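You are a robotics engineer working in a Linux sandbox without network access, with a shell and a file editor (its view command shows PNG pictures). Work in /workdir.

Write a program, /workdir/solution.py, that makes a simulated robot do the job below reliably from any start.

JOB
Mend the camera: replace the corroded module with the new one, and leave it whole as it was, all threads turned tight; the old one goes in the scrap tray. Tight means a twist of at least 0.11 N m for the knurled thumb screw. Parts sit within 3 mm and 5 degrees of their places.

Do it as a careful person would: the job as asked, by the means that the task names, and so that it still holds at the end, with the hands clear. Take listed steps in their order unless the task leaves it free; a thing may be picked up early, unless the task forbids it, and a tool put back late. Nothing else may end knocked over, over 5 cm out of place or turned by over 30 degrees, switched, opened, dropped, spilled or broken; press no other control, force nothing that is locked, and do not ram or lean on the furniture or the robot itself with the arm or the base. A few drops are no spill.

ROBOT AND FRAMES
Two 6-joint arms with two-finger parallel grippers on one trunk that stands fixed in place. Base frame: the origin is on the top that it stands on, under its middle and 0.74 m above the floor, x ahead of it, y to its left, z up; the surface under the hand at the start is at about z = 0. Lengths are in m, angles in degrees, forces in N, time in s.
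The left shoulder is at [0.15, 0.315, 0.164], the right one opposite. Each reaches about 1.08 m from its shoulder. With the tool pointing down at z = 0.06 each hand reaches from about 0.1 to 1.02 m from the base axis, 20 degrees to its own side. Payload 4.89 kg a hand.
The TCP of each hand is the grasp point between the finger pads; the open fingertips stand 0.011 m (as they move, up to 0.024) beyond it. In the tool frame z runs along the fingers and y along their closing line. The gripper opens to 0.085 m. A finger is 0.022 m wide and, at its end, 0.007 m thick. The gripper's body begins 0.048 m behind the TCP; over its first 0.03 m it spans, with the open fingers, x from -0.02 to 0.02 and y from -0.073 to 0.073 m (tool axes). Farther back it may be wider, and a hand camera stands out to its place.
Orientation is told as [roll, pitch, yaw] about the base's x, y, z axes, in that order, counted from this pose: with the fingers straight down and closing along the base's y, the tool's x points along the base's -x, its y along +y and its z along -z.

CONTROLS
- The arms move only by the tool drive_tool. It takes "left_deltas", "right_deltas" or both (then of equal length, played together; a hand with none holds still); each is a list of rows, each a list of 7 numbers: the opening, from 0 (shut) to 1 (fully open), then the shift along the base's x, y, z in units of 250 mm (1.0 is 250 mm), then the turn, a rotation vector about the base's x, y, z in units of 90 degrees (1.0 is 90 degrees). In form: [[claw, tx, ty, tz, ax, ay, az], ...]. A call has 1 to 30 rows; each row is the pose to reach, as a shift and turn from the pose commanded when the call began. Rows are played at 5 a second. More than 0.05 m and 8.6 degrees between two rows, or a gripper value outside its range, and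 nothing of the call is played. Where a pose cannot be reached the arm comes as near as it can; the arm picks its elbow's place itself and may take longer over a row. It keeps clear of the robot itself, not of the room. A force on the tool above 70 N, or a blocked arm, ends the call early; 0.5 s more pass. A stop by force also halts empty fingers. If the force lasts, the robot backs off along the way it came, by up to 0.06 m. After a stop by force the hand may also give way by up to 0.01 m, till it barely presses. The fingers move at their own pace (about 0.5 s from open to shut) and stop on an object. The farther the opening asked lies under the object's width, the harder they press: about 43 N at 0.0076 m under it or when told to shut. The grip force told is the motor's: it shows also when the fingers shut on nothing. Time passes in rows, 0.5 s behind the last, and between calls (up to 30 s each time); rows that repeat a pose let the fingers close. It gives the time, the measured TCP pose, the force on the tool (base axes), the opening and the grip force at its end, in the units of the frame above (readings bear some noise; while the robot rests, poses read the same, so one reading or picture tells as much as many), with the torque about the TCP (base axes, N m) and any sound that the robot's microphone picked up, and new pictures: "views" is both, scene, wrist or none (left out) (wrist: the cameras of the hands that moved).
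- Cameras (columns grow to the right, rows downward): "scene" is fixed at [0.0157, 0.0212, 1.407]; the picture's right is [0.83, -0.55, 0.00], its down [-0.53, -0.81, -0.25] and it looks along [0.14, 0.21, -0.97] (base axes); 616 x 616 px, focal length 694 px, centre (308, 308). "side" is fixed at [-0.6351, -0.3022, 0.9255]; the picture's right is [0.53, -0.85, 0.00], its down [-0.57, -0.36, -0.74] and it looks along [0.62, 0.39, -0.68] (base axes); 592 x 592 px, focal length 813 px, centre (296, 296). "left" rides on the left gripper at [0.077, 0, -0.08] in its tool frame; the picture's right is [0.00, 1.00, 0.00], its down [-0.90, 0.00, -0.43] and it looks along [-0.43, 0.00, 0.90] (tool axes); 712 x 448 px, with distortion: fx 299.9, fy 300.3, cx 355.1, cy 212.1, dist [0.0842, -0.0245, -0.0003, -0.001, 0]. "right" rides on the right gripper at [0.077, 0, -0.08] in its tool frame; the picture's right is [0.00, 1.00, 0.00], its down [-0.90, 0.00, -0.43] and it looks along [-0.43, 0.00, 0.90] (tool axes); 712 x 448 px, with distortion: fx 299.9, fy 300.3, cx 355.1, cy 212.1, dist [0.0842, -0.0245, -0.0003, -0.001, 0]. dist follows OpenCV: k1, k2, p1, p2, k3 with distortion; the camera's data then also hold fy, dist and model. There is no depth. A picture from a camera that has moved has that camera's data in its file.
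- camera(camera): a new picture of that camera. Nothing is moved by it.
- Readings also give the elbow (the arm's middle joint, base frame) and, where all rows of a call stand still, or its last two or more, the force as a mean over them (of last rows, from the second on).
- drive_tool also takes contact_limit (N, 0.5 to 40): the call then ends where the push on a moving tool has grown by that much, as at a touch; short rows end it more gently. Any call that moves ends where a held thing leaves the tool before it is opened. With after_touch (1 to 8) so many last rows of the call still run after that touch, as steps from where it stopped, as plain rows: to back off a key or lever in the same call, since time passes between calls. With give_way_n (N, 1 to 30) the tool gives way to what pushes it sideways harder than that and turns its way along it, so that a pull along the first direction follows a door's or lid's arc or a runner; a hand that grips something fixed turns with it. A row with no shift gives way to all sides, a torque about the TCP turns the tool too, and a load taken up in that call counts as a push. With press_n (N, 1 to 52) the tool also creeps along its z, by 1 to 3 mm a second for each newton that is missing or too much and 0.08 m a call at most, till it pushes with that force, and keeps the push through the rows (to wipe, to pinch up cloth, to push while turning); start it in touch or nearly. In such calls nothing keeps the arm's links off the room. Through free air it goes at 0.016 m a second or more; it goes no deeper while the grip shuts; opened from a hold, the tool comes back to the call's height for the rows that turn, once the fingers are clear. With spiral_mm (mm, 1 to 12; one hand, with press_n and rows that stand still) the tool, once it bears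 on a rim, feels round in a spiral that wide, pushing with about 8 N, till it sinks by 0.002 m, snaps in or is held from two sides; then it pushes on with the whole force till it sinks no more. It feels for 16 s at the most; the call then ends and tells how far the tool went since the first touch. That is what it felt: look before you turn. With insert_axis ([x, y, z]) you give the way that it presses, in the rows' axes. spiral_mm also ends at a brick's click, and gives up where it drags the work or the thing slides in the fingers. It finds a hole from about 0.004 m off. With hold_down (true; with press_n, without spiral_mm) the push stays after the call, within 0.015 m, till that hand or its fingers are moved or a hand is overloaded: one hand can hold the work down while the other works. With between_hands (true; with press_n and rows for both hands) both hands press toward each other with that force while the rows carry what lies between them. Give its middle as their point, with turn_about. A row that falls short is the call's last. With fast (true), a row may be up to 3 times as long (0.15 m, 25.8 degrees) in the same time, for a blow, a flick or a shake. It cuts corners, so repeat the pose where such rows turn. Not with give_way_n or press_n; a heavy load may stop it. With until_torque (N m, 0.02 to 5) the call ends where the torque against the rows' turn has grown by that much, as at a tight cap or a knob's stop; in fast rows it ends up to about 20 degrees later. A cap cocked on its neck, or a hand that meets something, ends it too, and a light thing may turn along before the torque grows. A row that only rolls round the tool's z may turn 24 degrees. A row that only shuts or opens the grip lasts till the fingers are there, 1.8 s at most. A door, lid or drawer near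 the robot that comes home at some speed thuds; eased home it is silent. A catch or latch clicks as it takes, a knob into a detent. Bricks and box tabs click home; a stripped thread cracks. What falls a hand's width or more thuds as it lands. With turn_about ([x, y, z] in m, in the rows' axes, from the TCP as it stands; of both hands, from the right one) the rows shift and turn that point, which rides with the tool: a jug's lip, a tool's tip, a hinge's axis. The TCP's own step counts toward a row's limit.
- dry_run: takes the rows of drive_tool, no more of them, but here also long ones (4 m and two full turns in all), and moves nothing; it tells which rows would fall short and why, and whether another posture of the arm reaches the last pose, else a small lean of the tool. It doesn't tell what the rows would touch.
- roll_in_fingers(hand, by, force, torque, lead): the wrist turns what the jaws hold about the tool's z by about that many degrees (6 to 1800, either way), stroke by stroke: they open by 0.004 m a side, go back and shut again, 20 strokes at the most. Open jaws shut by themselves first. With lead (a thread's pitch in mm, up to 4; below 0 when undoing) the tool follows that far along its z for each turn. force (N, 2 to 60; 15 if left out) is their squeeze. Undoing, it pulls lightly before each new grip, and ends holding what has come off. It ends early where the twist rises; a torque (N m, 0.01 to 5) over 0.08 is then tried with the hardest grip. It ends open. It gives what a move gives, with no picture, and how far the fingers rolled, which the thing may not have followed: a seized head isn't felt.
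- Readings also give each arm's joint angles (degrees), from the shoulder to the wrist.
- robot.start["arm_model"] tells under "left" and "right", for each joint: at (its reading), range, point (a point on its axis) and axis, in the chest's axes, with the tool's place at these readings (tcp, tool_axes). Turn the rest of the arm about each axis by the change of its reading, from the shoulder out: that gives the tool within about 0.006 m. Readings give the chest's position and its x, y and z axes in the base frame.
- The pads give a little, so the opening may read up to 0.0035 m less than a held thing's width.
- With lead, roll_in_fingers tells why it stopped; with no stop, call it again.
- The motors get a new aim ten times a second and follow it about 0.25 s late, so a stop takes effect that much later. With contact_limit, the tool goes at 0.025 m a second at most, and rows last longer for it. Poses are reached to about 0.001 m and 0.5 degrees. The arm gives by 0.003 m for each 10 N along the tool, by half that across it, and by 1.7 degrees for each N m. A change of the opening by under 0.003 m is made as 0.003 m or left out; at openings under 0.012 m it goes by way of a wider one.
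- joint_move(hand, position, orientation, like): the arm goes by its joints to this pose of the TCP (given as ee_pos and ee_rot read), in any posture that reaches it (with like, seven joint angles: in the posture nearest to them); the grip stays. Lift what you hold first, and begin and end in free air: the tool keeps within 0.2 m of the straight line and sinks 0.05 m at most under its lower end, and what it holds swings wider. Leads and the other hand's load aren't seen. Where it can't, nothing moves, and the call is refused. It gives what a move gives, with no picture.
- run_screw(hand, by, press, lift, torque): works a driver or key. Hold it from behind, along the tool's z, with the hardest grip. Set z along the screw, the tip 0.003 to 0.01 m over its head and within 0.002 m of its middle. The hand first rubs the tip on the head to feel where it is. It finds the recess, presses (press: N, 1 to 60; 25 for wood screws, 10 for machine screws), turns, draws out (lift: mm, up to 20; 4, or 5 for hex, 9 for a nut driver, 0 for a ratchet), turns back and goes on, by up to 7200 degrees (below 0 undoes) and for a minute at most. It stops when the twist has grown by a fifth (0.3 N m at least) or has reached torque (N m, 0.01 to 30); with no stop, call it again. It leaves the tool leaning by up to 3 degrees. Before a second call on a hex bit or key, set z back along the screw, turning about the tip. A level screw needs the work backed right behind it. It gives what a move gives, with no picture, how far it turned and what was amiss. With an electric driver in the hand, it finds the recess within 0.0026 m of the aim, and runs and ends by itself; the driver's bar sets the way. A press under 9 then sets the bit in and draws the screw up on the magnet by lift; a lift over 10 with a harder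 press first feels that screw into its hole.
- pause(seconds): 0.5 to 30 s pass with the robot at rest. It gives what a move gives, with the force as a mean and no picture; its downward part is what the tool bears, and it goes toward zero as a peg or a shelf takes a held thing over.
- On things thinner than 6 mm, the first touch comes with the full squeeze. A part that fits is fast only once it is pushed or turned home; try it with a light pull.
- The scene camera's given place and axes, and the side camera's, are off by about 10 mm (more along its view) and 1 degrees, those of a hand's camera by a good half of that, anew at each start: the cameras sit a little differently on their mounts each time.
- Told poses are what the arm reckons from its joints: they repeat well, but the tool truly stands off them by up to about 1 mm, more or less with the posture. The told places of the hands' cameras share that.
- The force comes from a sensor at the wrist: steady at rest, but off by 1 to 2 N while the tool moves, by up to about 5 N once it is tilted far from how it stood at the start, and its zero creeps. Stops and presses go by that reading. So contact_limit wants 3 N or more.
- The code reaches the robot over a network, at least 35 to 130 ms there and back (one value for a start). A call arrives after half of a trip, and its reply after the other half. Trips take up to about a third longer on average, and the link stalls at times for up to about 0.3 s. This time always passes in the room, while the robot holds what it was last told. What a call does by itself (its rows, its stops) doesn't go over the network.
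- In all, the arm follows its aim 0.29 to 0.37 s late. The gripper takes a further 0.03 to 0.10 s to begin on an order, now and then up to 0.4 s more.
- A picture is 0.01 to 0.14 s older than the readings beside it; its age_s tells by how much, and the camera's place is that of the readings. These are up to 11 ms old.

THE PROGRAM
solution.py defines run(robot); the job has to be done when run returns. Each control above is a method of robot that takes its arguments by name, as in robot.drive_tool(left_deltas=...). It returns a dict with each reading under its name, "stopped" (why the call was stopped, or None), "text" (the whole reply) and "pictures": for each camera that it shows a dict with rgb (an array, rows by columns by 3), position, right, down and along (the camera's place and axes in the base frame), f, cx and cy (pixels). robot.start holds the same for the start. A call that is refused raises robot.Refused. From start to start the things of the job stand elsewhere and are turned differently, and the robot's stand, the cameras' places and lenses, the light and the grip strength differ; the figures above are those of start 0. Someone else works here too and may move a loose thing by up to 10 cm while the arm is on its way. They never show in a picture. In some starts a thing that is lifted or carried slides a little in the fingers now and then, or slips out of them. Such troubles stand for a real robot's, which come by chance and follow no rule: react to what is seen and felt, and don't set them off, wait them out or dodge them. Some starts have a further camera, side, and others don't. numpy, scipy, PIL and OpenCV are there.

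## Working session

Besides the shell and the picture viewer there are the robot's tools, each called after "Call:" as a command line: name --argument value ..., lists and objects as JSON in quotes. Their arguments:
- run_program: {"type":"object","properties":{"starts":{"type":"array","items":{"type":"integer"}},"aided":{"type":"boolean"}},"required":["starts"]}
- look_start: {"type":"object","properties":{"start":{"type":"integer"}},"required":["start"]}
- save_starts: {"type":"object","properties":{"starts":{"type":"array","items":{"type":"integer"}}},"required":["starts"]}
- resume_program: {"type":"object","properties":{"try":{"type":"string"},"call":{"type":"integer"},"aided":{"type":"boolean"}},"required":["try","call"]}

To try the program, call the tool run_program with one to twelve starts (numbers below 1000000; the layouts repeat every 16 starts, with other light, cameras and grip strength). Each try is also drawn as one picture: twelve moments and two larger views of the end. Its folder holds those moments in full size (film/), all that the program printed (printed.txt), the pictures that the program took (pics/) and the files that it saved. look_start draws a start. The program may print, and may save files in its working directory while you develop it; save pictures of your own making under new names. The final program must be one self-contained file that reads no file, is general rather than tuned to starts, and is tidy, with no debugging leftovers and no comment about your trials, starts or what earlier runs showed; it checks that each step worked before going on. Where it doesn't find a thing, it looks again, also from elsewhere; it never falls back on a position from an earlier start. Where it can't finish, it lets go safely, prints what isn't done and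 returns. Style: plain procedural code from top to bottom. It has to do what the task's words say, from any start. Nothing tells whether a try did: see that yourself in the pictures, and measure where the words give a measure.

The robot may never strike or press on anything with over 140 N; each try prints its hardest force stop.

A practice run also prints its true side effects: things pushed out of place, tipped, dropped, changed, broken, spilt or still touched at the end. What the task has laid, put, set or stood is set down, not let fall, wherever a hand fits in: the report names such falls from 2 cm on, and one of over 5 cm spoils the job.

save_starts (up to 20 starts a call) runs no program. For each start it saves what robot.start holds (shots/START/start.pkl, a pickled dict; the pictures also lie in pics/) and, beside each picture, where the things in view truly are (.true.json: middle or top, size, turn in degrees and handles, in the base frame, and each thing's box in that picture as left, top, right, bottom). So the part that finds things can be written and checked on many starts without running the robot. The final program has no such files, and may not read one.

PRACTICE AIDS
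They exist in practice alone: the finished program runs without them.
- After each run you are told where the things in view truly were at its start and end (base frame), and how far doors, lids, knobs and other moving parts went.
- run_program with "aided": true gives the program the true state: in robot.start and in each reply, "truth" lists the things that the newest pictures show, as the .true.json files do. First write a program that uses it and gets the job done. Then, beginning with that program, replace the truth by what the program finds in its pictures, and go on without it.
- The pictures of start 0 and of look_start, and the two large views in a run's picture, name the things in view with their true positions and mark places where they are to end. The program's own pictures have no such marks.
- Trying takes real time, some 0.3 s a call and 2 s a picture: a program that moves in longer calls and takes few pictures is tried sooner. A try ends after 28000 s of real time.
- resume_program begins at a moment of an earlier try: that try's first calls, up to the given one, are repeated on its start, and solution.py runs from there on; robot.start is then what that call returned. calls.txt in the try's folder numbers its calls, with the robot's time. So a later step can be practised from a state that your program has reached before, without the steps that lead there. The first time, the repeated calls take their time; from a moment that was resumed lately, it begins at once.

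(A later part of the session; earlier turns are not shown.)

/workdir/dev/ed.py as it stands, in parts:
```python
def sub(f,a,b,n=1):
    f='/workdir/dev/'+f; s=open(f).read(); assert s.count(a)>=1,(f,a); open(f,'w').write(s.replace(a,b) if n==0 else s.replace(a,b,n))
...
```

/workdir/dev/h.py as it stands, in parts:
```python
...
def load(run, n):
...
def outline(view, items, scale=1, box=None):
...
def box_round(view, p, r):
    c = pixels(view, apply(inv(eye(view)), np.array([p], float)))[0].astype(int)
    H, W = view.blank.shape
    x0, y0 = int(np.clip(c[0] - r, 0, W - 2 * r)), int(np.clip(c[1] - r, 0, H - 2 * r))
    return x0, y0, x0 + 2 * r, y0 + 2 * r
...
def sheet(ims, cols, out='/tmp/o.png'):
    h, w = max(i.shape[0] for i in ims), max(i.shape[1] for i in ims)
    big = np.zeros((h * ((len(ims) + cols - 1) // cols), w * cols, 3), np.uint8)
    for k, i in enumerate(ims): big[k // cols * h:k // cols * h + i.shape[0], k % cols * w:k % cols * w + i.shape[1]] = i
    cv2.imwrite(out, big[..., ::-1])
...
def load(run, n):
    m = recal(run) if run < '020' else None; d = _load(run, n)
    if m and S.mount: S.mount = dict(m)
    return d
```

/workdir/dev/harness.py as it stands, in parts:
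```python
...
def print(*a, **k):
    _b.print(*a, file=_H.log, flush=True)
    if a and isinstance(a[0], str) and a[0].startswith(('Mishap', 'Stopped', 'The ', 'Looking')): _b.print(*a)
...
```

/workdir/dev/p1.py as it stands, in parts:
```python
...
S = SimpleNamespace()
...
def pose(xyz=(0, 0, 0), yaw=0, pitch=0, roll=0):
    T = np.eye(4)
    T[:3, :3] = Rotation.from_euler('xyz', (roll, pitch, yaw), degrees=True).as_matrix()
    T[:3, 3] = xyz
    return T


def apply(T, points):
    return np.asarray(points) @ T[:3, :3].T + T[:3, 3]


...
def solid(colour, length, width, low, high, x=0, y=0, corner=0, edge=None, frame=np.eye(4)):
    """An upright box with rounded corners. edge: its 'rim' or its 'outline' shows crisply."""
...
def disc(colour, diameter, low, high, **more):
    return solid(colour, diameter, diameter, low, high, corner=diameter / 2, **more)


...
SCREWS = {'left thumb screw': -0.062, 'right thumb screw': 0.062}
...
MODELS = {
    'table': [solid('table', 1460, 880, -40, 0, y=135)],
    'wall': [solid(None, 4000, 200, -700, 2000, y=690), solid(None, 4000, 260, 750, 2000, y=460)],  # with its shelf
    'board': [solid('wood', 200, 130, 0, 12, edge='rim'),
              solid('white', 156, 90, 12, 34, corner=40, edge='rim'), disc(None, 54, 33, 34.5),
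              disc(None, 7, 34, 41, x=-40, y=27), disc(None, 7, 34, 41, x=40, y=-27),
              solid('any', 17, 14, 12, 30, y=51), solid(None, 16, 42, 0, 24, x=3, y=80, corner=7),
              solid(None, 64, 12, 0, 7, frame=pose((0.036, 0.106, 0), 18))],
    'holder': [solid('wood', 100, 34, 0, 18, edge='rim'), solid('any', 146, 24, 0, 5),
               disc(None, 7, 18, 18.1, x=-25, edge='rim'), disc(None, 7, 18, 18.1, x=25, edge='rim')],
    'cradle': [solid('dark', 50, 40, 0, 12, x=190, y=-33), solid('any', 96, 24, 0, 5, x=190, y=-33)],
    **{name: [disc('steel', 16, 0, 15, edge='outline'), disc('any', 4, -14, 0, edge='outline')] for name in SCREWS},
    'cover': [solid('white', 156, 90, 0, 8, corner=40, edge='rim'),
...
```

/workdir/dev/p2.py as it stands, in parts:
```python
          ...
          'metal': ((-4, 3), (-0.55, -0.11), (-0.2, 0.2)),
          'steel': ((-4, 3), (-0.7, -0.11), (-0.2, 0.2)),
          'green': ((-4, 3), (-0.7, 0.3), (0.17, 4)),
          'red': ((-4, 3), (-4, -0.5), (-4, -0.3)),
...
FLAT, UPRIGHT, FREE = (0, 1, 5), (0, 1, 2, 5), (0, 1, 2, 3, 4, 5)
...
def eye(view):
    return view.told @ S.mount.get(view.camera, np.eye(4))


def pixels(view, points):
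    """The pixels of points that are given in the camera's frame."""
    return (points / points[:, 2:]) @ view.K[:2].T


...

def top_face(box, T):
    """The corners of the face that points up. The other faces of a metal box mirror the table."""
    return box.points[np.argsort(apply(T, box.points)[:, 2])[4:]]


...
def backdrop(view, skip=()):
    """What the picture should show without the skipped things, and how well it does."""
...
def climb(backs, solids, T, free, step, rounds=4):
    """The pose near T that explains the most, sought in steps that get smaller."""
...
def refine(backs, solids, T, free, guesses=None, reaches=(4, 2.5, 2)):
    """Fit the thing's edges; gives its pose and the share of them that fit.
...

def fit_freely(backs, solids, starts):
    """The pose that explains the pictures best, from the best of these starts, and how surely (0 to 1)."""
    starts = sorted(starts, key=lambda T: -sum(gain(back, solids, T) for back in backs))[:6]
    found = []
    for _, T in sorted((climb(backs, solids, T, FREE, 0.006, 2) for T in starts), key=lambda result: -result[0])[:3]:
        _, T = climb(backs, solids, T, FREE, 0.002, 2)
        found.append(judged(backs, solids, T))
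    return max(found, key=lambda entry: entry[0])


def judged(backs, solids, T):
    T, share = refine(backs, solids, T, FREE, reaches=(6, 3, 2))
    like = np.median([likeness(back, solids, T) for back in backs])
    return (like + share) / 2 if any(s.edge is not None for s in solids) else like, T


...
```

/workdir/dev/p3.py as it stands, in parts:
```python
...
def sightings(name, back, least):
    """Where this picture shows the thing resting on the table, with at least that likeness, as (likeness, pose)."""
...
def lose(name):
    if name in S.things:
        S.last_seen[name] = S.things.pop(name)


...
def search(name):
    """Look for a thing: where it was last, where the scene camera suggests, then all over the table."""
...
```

View /tmp/o.png

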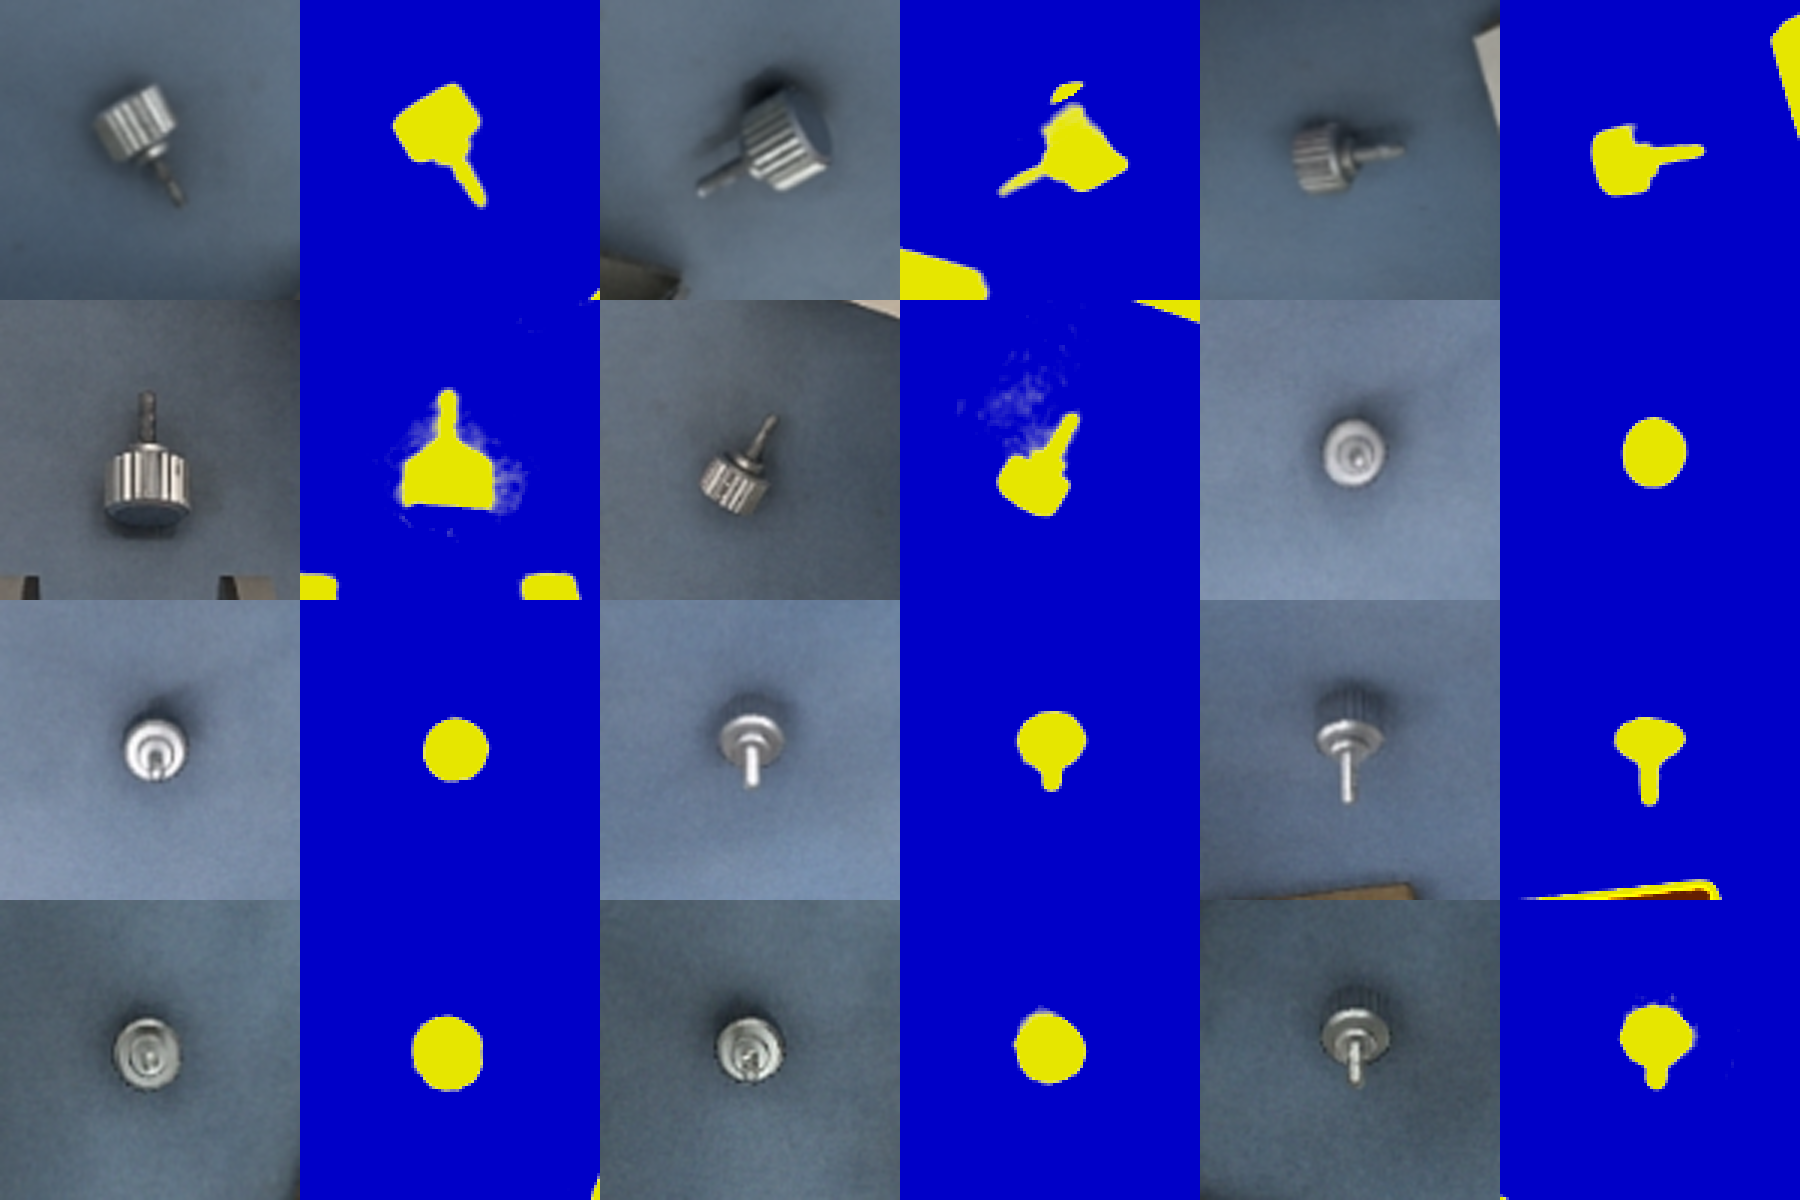

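```bash
cd /workdir; python3 - <<'E'
import re,glob,numpy as np
for f in sorted(glob.glob('runs/02[0-5]*/log.txt')):
    for l in open(f):
        if 'HOLD' in l and 'was err' in l:
            m=re.search(r'was err \[([^\]]*)\]',l); e=np.array(m.group(1).split(),float)
            t=re.search(r'tilt (\d+)',l)
            if np.linalg.norm(e)>3.5 or (t and 3<int(t.group(1))<85): print(f[5:16],l.strip()[:190])
        if 'slipped' in l: print(f[5:16],'   ',prev.strip()[:60],'|',l.strip())
        if l.startswith('   c'): prev=l
E
```

```text
020_start16     c104 267 l shift_part>carry_to>go 2 [0.2088, 0.2005, 0.1172] | Mishap: the cover slipped out of the fingers
020_start16 HOLD cover False [0.  2.1 1.5] [ 6.3 -0.  -0.1] was err [ 0.2  1.8 -0.8] now err [0.2 0.9 0.6] truth [0.341, 0.24, 0.11] yaw -90.0 tilt 6 own yaw -90.3
020_start16     c212 507 l shift_part>pick>straight 5 [-0.0583, 0.1818, 0.11 | Mishap: the new module slipped out of the fingers
020_start16     c390 788 l shift_part>pick>straight 3 [0.281, 0.1431, 0.0971 | Mishap: the shroud slipped out of the fingers
020_start17     c206 451 r shift_part>pick>straight 4 [0.4156, -0.2773, 0.11 | Mishap: the new module slipped out of the fingers
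020_start17     c269 571 r shift_part>pick>straight 2 [0.3642, -0.1729, 0.07 | Mishap: the ring slipped out of the fingers
020_start19     c99 262 r shift_part>pick>straight 2 [0.225, -0.2701, 0.1126 | Mishap: the cover slipped out of the fingers
020_start19     c196 474 r shift_part>carry_to>go 7 [0.4224, -0.3217, 0.146] | Mishap: the old module slipped out of the fingers
020_start19     c315 698 r shift_part>carry_to>go 3 [0.2118, -0.1581, 0.1263 | Mishap: the shroud slipped out of the fingers
020_start22     c102 267 r shift_part>pick>straight 2 [0.2602, -0.3056, 0.11 | Mishap: the cover slipped out of the fingers
020_start22     c174 423 r shift_part>carry_to>go 5 [0.2935, -0.2367, 0.1231 | Mishap: the shroud slipped out of the fingers
020_start22     c237 557 r shift_part>pick>straight 3 [0.2602, -0.3053, 0.11 | Mishap: the old module slipped out of the fingers
020_start23     c115 279 r lower>shift_by>straight 7 [0.3504, -0.1602, 0.080 | Mishap: the shroud slipped out of the fingers
020_start23     c148 341 r shift_part>pick>straight 2 [0.2245, -0.2701, 0.10 | Mishap: the ring slipped out of the fingers
020_start23     c182 411 r lower>shift_by>straight 6 [0.4482, -0.3149, 0.089 | Mishap: the old module slipped out of the fingers
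020_start23     c204 455 r shift_part>pick>straight 3 [0.1969, -0.4035, 0.09 | Mishap: the new module slipped out of the fingers
020_start23     c278 610 r shift_part>pick>straight 4 [0.1075, -0.0802, 0.10 | Mishap: the ring slipped out of the fingers
020_start24     c117 288 r shift_part>carry_to>go 7 [0.2979, -0.1577, 0.1298 | Mishap: the shroud slipped out of the fingers
020_start26     c133 316 r shift_part>carry_to>go 5 [0.2057, -0.1114, 0.1195 | Mishap: the shroud slipped out of the fingers
020_start26     c188 428 r shift_part>pick>straight 3 [0.2237, -0.2703, 0.11 | Mishap: the old module slipped out of the fingers
020_start26 HOLD old module False [0. 0. 0.] [0. 0. 0.] was err [-0.3  0.6  0. ] now err [-0.3  0.6  0. ] truth [0.445, -0.367, 0.103] yaw -104.0 tilt 5 own yaw -104.6
020_start26     c223 496 r shift_part>carry_to>go 5 [0.2676, -0.4477, 0.1156 | Mishap: the new module slipped out of the fingers
020_start27     c125 306 l shift_part>pick>straight 3 [0.2248, 0.2696, 0.106 | Mishap: the ring slipped out of the fingers
020_start27     c158 378 l shift_part>pick>straight 2 [0.2243, 0.2699, 0.118 | Mishap: the old module slipped out of the fingers
020_start27     c208 475 l shift_part>pick>straight 5 [-0.0778, 0.1559, 0.10 | Mishap: the new module slipped out of the fingers
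020_start27     c257 567 l shift_part>carry_to>go 16 [-0.1195, 0.1371, 0.116 | Mishap: the new module slipped out of the fingers
020_start27     c323 685 l shift_part>carry_to>go 4 [0.3243, 0.2493, 0.123]  | Mishap: the shroud slipped out of the fingers
020_start28     c113 277 l shift_part>pick>straight 3 [0.2243, 0.27, 0.1137] | Mishap: the shroud slipped out of the fingers
020_start28     c147 349 l lower>shift_by>straight 14 [0.3134, 0.1201, 0.043 | Mishap: the ring slipped out of the fingers
020_start28     c270 601 l lower>shift_by>straight 12 [0.3082, 0.5499, 0.071 | Mishap: the new module slipped out of the fingers
020_start28     c707 1174 l shift_part>carry_to>go 2 [0.3049, 0.222, 0.1285] | Mishap: the shroud slipped out of the fingers
020_start29     c111 293 l shift_part>carry_to>go 8 [0.4313, 0.3798, 0.1129] | Mishap: the cover slipped out of the fingers
020_start29     c165 413 l lower>shift_by>straight 11 [0.3114, 0.5199, 0.052 | Mishap: the ring slipped out of the fingers
020_start29     c232 563 l shift_part>pick>straight 2 [0.2255, 0.2703, 0.119 | Mishap: the old module slipped out of the fingers
020_start29 HOLD old module False [0. 0. 0.] [0. 0. 0.] was err [-0.  -0.8  1.2] now err [-0.  -0.8  1.2] truth [0.128, 0.079, 0.102] yaw -164.0 tilt 4 own yaw 105.5
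020_start31     c142 330 r shift_part>pick>straight 2 [0.0322, -0.15, 0.1129 | Mishap: the cover slipped out of the fingers
020_start31 HOLD cover False [0. 0. 0.] [0. 0. 0.] was err [-0.8  0.2  0.5] now err [-0.8  0.2  0.5] truth [0.223, -0.176, 0.109] yaw -180.0 tilt 6 own yaw -179.9
020_start31     c189 430 r shift_part>carry_to>go 8 [0.144, 0.0528, 0.1385]  | Mishap: the ring slipped out of the fingers
021_start35     c157 358 r lower>shift_by>straight 14 [0.3934, -0.5542, 0.05 | Mishap: the new module slipped out of the fingers
021_start36     c158 379 r shift_part>carry_to>go 18 [0.3414, -0.1798, 0.129 | Mishap: the new module slipped out of the fingers
021_start37 HOLD new module False [0. 0. 0.] [0. 0. 0.] was err [ 0.5 -0.1  3.5] now err [ 0.5 -0.1  3.5] truth [0.261, -0.589, 0.099] yaw -122.0 tilt 0 own yaw 57.9
021_start37 HOLD new module False [0. 0. 0.] [0. 0. 0.] was err [ 1.2  1.3 -4.8] now err [ 1.2  1.3 -4.8] truth [0.259, -0.307, 0.108] yaw -45.0 tilt 1 own yaw -134.9
021_start37 HOLD new module False [0. 0. 0.] [0. 0. 0.] was err [ 1.5  2.  -9.5] now err [ 1.5  2.  -9.5] truth [0.261, -0.309, 0.113] yaw 45.0 tilt 0 own yaw -134.7
021_start42     c171 384 r shift_part>pick>straight 5 [0.3022, -0.5263, 0.11 | Mishap: the new module slipped out of the fingers
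021_start42     c210 467 r shift_part>carry_to>go 25 [0.4075, -0.6868, 0.074 | Mishap: the new module slipped out of the fingers
024_start36     c158 379 r shift_part>carry_to>go 6 [0.3065, -0.2232, 0.2157 | Mishap: the new module slipped out of the fingers
025_start50 HOLD new module False [0. 0. 0.] [0. 0. 0.] was err [-0.3 -0.  -7.5] now err [-0.3 -0.  -7.5] truth [0.117, 0.203, 0.11] yaw 0.0 tilt 0 own yaw 0.1
025_start50 HOLD new module False [0. 0. 0.] [0. 0. 0.] was err [0.1 0.3 6.1] now err [0.1 0.3 6.1] truth [0.118, 0.199, 0.097] yaw 90.0 tilt 3 own yaw 90.0
025_start50 HOLD new module False [0. 0. 0.] [0. 0. 0.] was err [0.2 0.1 6.3] now err [0.2 0.1 6.3] truth [0.118, 0.198, 0.097] yaw 90.0 tilt 3 own yaw 179.9
025_start50 HOLD new module False [0. 0. 0.] [0. 0. 0.] was err [ 0.   0.8 -7.6] now err [ 0.   0.8 -7.6] truth [0.114, 0.201, 0.11] yaw 180.0 tilt 0 own yaw -0.2
025_start50 HOLD new module False [0. 0. 0.] [0. 0. 0.] was err [ 0.4 -0.9 -0.8] now err [ 0.4 -0.9 -0.8] truth [-0.027, 0.157, 0.104] yaw -28.0 tilt 4 own yaw 150.6
025_start52     c97 256 r shift_part>pick>straight 3 [0.2246, -0.2695, 0.113 | Mishap: the cover slipped out of the fingers
025_start52 HOLD old module False [0. 0. 0.] [0. 0. 0.] was err [-0.5  0.4  4.1] now err [-0.5  0.4  4.1] truth [0.463, -0.393, 0.099] yaw -105.0 tilt 1 own yaw -104.9
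025_start55     c189 455 r shift_part>carry_to>go 22 [0.295, -0.3742, 0.1192 | Mishap: the new module slipped out of the fingers
025_start55     c338 683 r lower>shift_by>straight 14 [0.3041, -0.535, 0.090 | Mishap: the new module slipped out of the fingers
025_start57     c148 354 r shift_part>carry_to>go 10 [0.3283, -0.3012, 0.138 | Mishap: the old module slipped out of the fingers
025_start60 HOLD new module False [0. 0. 0.] [0. 0. 0.] was err [-0.5  0.3 -8.1] now err [-0.5  0.3 -8.1] truth [0.221, 0.272, 0.111] yaw -45.0 tilt 0 own yaw -45.1
025_start63     c389 938 r shift_part>pick>straight 3 [0.0323, -0.151, 0.116 | Mishap: the cover slipped out of the fingers
025_start63     c405 975 r shift_part>pick>straight 3 [0.0332, -0.1517, 0.11 | Mishap: the cover slipped out of the fingers
025_start63     c420 1010 r shift_part>pick>straight 3 [0.0322, -0.1502, 0.1 | Mishap: the cover slipped out of the fingers
025_start63     c439 1054 r shift_part>pick>straight 3 [0.0324, -0.1493, 0.1 | Mishap: the cover slipped out of the fingers
025_start63     c455 1088 r shift_part>pick>straight 3 [0.0327, -0.1499, 0.1 | Mishap: the cover slipped out of the fingers
025_start63     c457 1091 r recover>shift_by>straight 3 [0.0326, -0.1503, 0. | Stopped: the cover slipped out of the fingers. Not done: fit the cover; tighten a thumb screw; tighten a thumb screw.
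```

```bash
cd /workdir; cat > /tmp/a.py <<'E'
exec(open('/workdir/dev/h.py').read())
ims=[]
for run,n in (('035_start66',56),('035_start66',57),('035_start66',55),('035_start66',16)):
    d=load(run,n); v=d['view']
    ims.append(outline(v,[(MODELS[k],S.things[k],(255,0,0)) for k in ('board',)],1))
sheet(ims,2)
E
python3 /tmp/a.py
```

```text
(no output)
```

View /tmp/o.png

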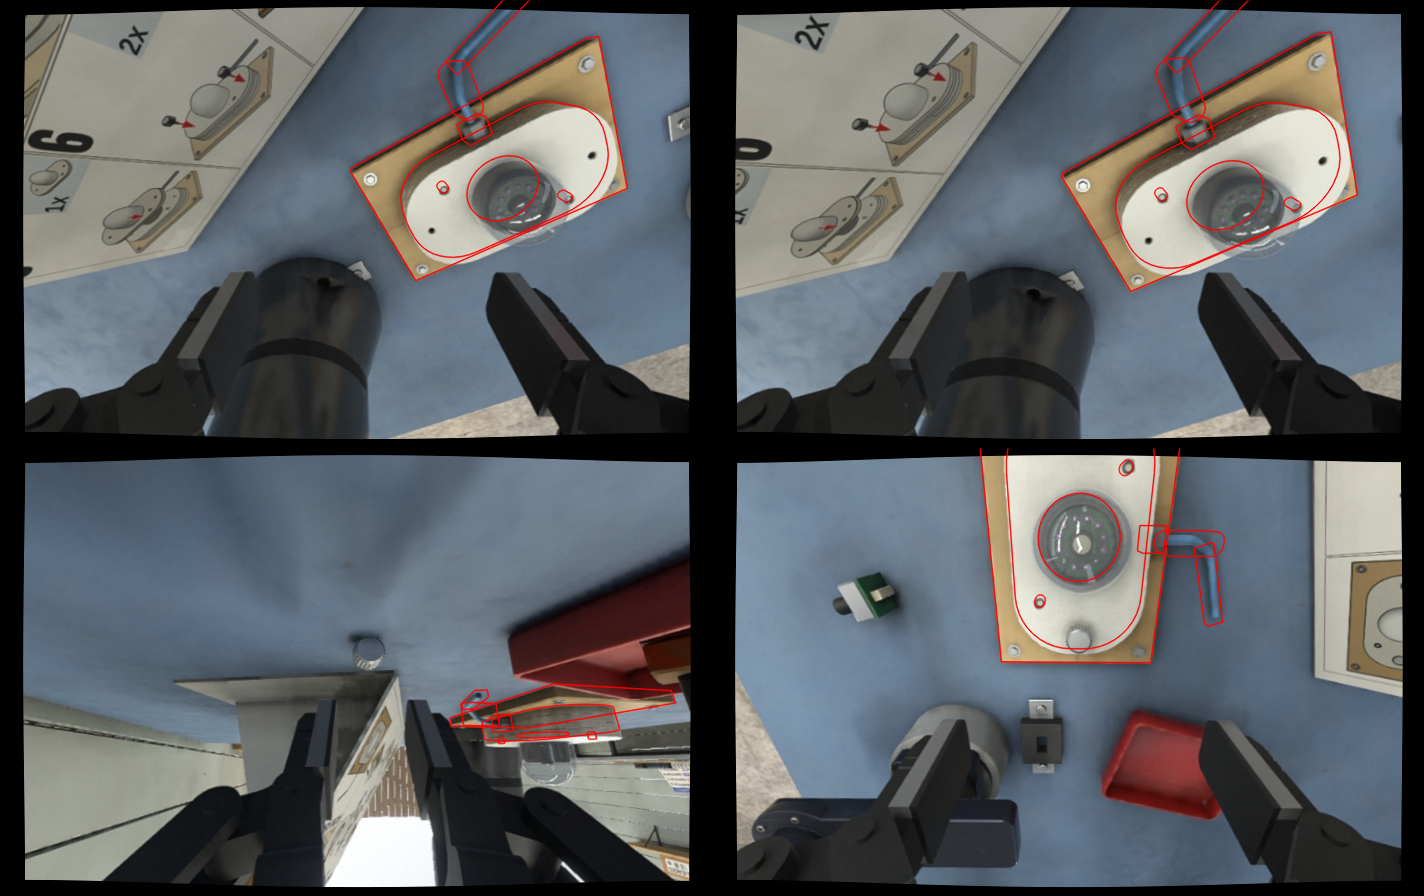

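```bash
cd /workdir; cat > /tmp/a.py <<'E'
exec(open('/workdir/dev/h.py').read())
ims=[]
bolts=[disc('any',11,12,13,x=x,y=y) for x in (-88,88) for y in (-53,53)]+[disc('any',8,13,17,x=x,y=y) for x in (-88,88) for y in (-53,53)]
for run,n in (('035_start66',56),('035_start66',16),('035_start64',5),('035_start64',6)):
    d=load(run,n); v=d['view']
    for x in (-88,88):
        for y in (-53,53):
            p=apply(S.things['board'],(x/1000,y/1000,0.012)); c=pixels(v,apply(inv(eye(v)),p[None]))[0]
            if 30<c[0]<680 and 30<c[1]<420: ims.append(outline(v,[(bolts,S.things['board'],(255,0,0))],5,box_round(v,p,25)))
sheet(ims,6)
E
python3 /tmp/a.py
```

```text
(no output)
```

View /tmp/o.png

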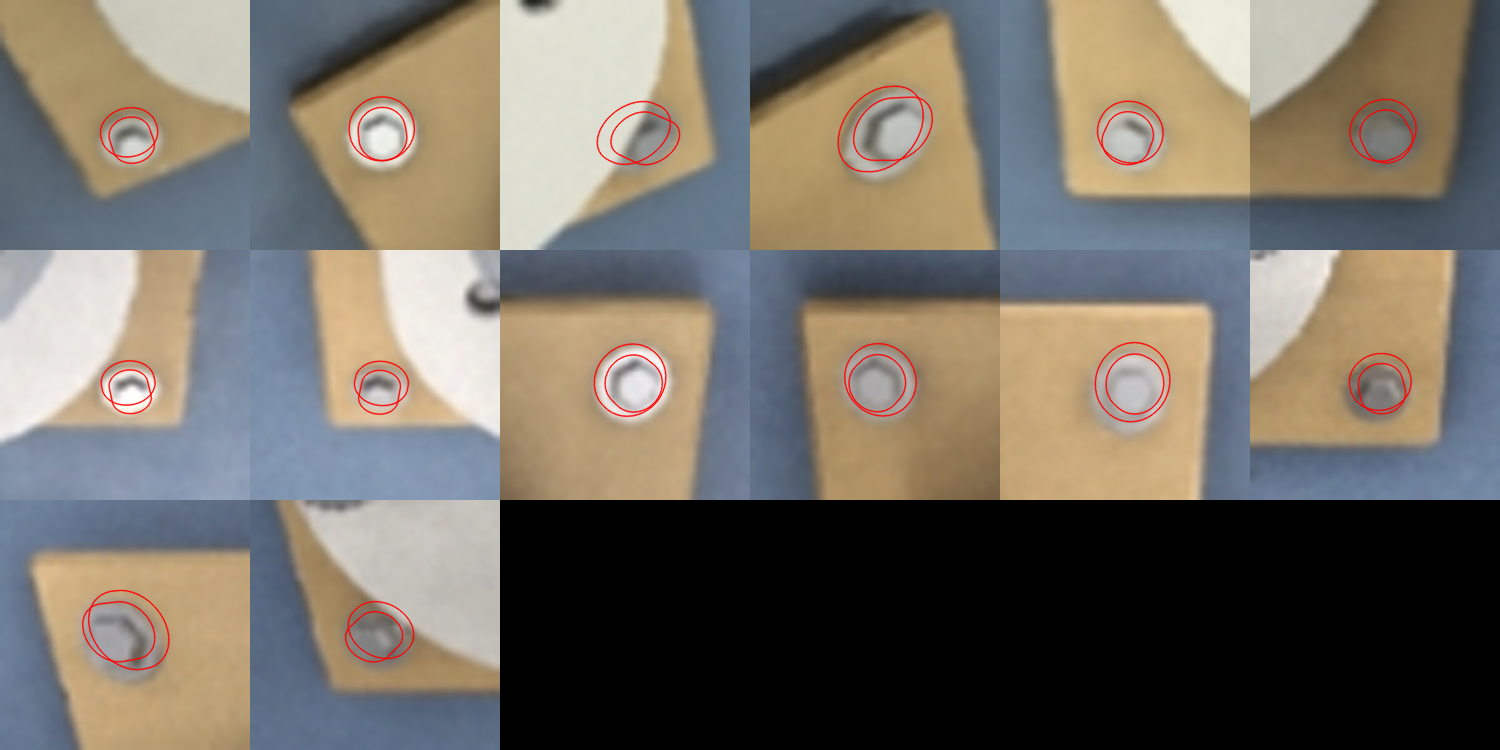

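```bash
cd /workdir; cp dev/p1.py bak/p1_035.py; cp dev/p2.py bak/p2_035.py; cp dev/p3.py bak/p3_035.py; cat dev/ed.py; cat > /tmp/e.py <<'E'
exec(open('/workdir/dev/ed.py').read())
sub('p1.py', """              solid(None, 64, 12, 0, 7, frame=pose((0.036, 0.106, 0), 18))],""",
"""              solid(None, 64, 12, 0, 7, frame=pose((0.036, 0.106, 0), 18))]
             + [disc('any', 13, 12, 15, x=x, y=y) for x in (-88, 88) for y in (-53, 53)],""")
sub('p1.py', """    **{name: [disc('steel', 16, 0, 15, edge='outline'), disc('any', 4, -14, 0, edge='outline')] for name in SCREWS},""",
"""    **{name: [disc('metal', 16, 2.5, 15), disc('metal', 8.5, 0, 2.5), disc('any', 4, -14, 0, edge='outline')]
       for name in SCREWS},""")
sub('p2.py', """          'steel': ((-4, 3), (-0.7, -0.11), (-0.2, 0.2)),
""", "")
sub('p2.py', '''def top_face(box, T):
    """The corners of the face that points up. The other faces of a metal box mirror the table."""
    return box.points[np.argsort(apply(T, box.points)[:, 2])[4:]]''', '''def upper_half(metal, T):
    """The corners of the faces that point up. The other faces of a metal solid mirror the table."""
    return metal.points[np.argsort(apply(T, metal.points)[:, 2])[len(metal.points) // 2:]]''')
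sub('p2.py', 'top_face(', 'upper_half(', 0)
sub('p2.py', '''def fit_freely(backs, solids, starts):''', '''def fit_freely(backs, solids, starts, free):''')
sub('p2.py', '''climb(backs, solids, T, FREE, 0.006, 2)''', '''climb(backs, solids, T, free, 0.006, 2)''')
sub('p2.py', '''        _, T = climb(backs, solids, T, FREE, 0.002, 2)
        found.append(judged(backs, solids, T))''', '''        _, T = climb(backs, solids, T, free, 0.002, 2)
        found.append(judged(backs, solids, T, free))''')
sub('p2.py', '''def judged(backs, solids, T):
    T, share = refine(backs, solids, T, FREE, reaches=(6, 3, 2))''', '''def judged(backs, solids, T, free=FREE):
    T, share = refine(backs, solids, T, free, reaches=(6, 3, 2))''')
E
python3 /tmp/e.py; cat > /tmp/a.py <<'E'
exec(open('/workdir/dev/h.py').read())
name='left thumb screw'
def true_screws(d): return [t for t in d['truth'] if t['name']=='knurled thumb screw']
ims=[]
for run,n in (('035_start66',18),('035_start66',19),('035_start66',20),('035_start66',21),('035_start66',23),('035_start66',54),('035_start66',55),('035_start66',56),('035_start66',57),('035_start64',12),('035_start64',13),('035_start64',14),('035_start64',15),('035_start65',12),('035_start65',13),('035_start65',14)):
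    d=load(run,n); v=d['view']; nm='right thumb screw' if n==23 else name
    lose(nm); t0=time.time()
    f=sightings(nm,backdrop(v),0.3)
    print(run,n,'%.1fs'%(time.time()-t0),[(t['centre'],t['tilt'],t['yaw']) for t in true_screws(d) if t['centre'][2]<0.03])
    for like,T in f: print('     %.2f'%like,np.round(T[:3,3]*1000,1),np.round(T[:3,2],2)); ims.append(outline(v,[(MODELS[name],T,(255,0,0))],3,box_round(v,T[:3,3],50)))
sheet(ims,6)
E
python3 /tmp/a.py
```

```text
def sub(f,a,b,n=1):
    f='/workdir/dev/'+f; s=open(f).read(); assert s.count(a)>=1,(f,a); open(f,'w').write(s.replace(a,b) if n==0 else s.replace(a,b,n))
def block(f,start,end,new):
    f='/workdir/dev/'+f; s=open(f).read(); i=s.index(start); j=s.index(end,i) if end else len(s); open(f,'w').write(s[:i]+new+s[j:])
035_start66 18 0.3s [([0.369, 0.041, 0.008], 90, 180.0)]
     0.56 [235.6 347.3   8. ] [-0.87  0.5   0.  ]
     0.43 [176.2  77.5  15. ] [ 0. -0. -1.]
035_start66 19 0.3s [([0.369, 0.041, 0.008], 90, 180.0)]
     0.95 [592.7 360.8   8. ] [-0.43 -0.9   0.  ]
     0.72 [366.4  34.3  15. ] [ 0.  0. -1.]
     0.58 [371.1 104.5   8. ] [0.76 0.65 0.  ]
035_start66 20 0.3s [([0.369, 0.041, 0.008], 90, 180.0)]
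035_start66 21 0.1s [([0.369, 0.041, 0.008], 90, 180.0)]
     0.85 [376.1  27.7   8. ] [-0.76  0.65  0.  ]
035_start66 23 0.3s [([0.369, 0.041, 0.008], 90, 180.0), ([0.073, -0.08, 0.008], 90, -91.0)]
     0.62 [ 81.6 -80.9  15. ] [ 0.  0. -1.]
     0.76 [-80.  157.4   8. ] [0.98 0.2  0.  ]
     0.69 [60.9 -0.   8. ] [ 0.03 -1.    0.  ]
     0.62 [ -8.8 134.4   8. ] [-0.77  0.63  0.  ]
035_start66 54 0.3s [([0.369, 0.041, 0.008], 90, 180.0), ([0.073, -0.08, 0.008], 90, -91.0)]
     0.78 [366.6  32.3  15. ] [ 0. -0. -1.]
     0.53 [204.5 -39.2  15. ] [ 0.  0. -1.]
     0.49 [211.  -32.8   8. ] [-0.73 -0.69  0.  ]
035_start66 55 0.3s [([0.369, 0.041, 0.008], 90, 180.0), ([0.073, -0.08, 0.008], 90, -91.0)]
     0.93 [ -3.4 359.9   8. ] [-0.49 -0.87  0.  ]
     0.58 [ 19.2 169.4   8. ] [0.63 0.77 0.  ]
     0.76 [202.7 259.9   8. ] [0.52 0.85 0.  ]
035_start66 56 0.1s [([0.369, 0.041, 0.008], 90, 180.0), ([0.073, -0.08, 0.008], 90, -91.0)]
035_start66 57 0.3s [([0.369, 0.041, 0.008], 90, 180.0), ([0.073, -0.08, 0.008], 90, -91.0)]
035_start64 12 0.3s [([0.348, 0.296, 0.015], 180, -61.0)]
     0.99 [347.9 296.2  15. ] [ 0. -0. -1.]
     0.88 [117.  264.7   8. ] [0.54 0.84 0.  ]
035_start64 13 0.3s [([0.348, 0.296, 0.015], 180, -61.0)]
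     1.00 [347.6 296.1  15. ] [ 0. -0. -1.]
     0.87 [133.2 271.9   8. ] [-0.69 -0.72  0.  ]
035_start64 14 0.1s [([0.348, 0.296, 0.015], 180, -61.0)]
     0.99 [347.  297.6  15. ] [ 0. -0. -1.]
     0.76 [518.8 173.1   8. ] [ 0.44 -0.9   0.  ]
035_start64 15 0.3s [([0.348, 0.296, 0.015], 180, -61.0)]
     0.98 [349.2 297.4  15. ] [ 0. -0. -1.]
     0.64 [116.3 268.3   8. ] [-0.81 -0.59  0.  ]
     0.39 [486.7 203.    8. ] [ 0.56 -0.83  0.  ]
035_start65 12 0.1s [([0.12, -0.116, 0.015], 180, -32.0)]
     1.00 [ 120.6 -115.    15. ] [ 0.  0. -1.]
035_start65 13 0.2s [([0.12, -0.116, 0.015], 180, -32.0)]
     1.00 [ 120.2 -115.6   15. ] [ 0.  0. -1.]
     0.61 [-23.9 170.6   8. ] [ 0.91 -0.4   0.  ]
     0.35 [  44.2 -110.7   15. ] [-0.  0. -1.]
035_start65 14 0.2s [([0.12, -0.116, 0.015], 180, -32.0)]
     1.00 [ 117.5 -114.9   15. ] [ 0.  0. -1.]
     0.42 [ 487.9 -416.8    8. ] [-0.17 -0.98  0.  ]
```

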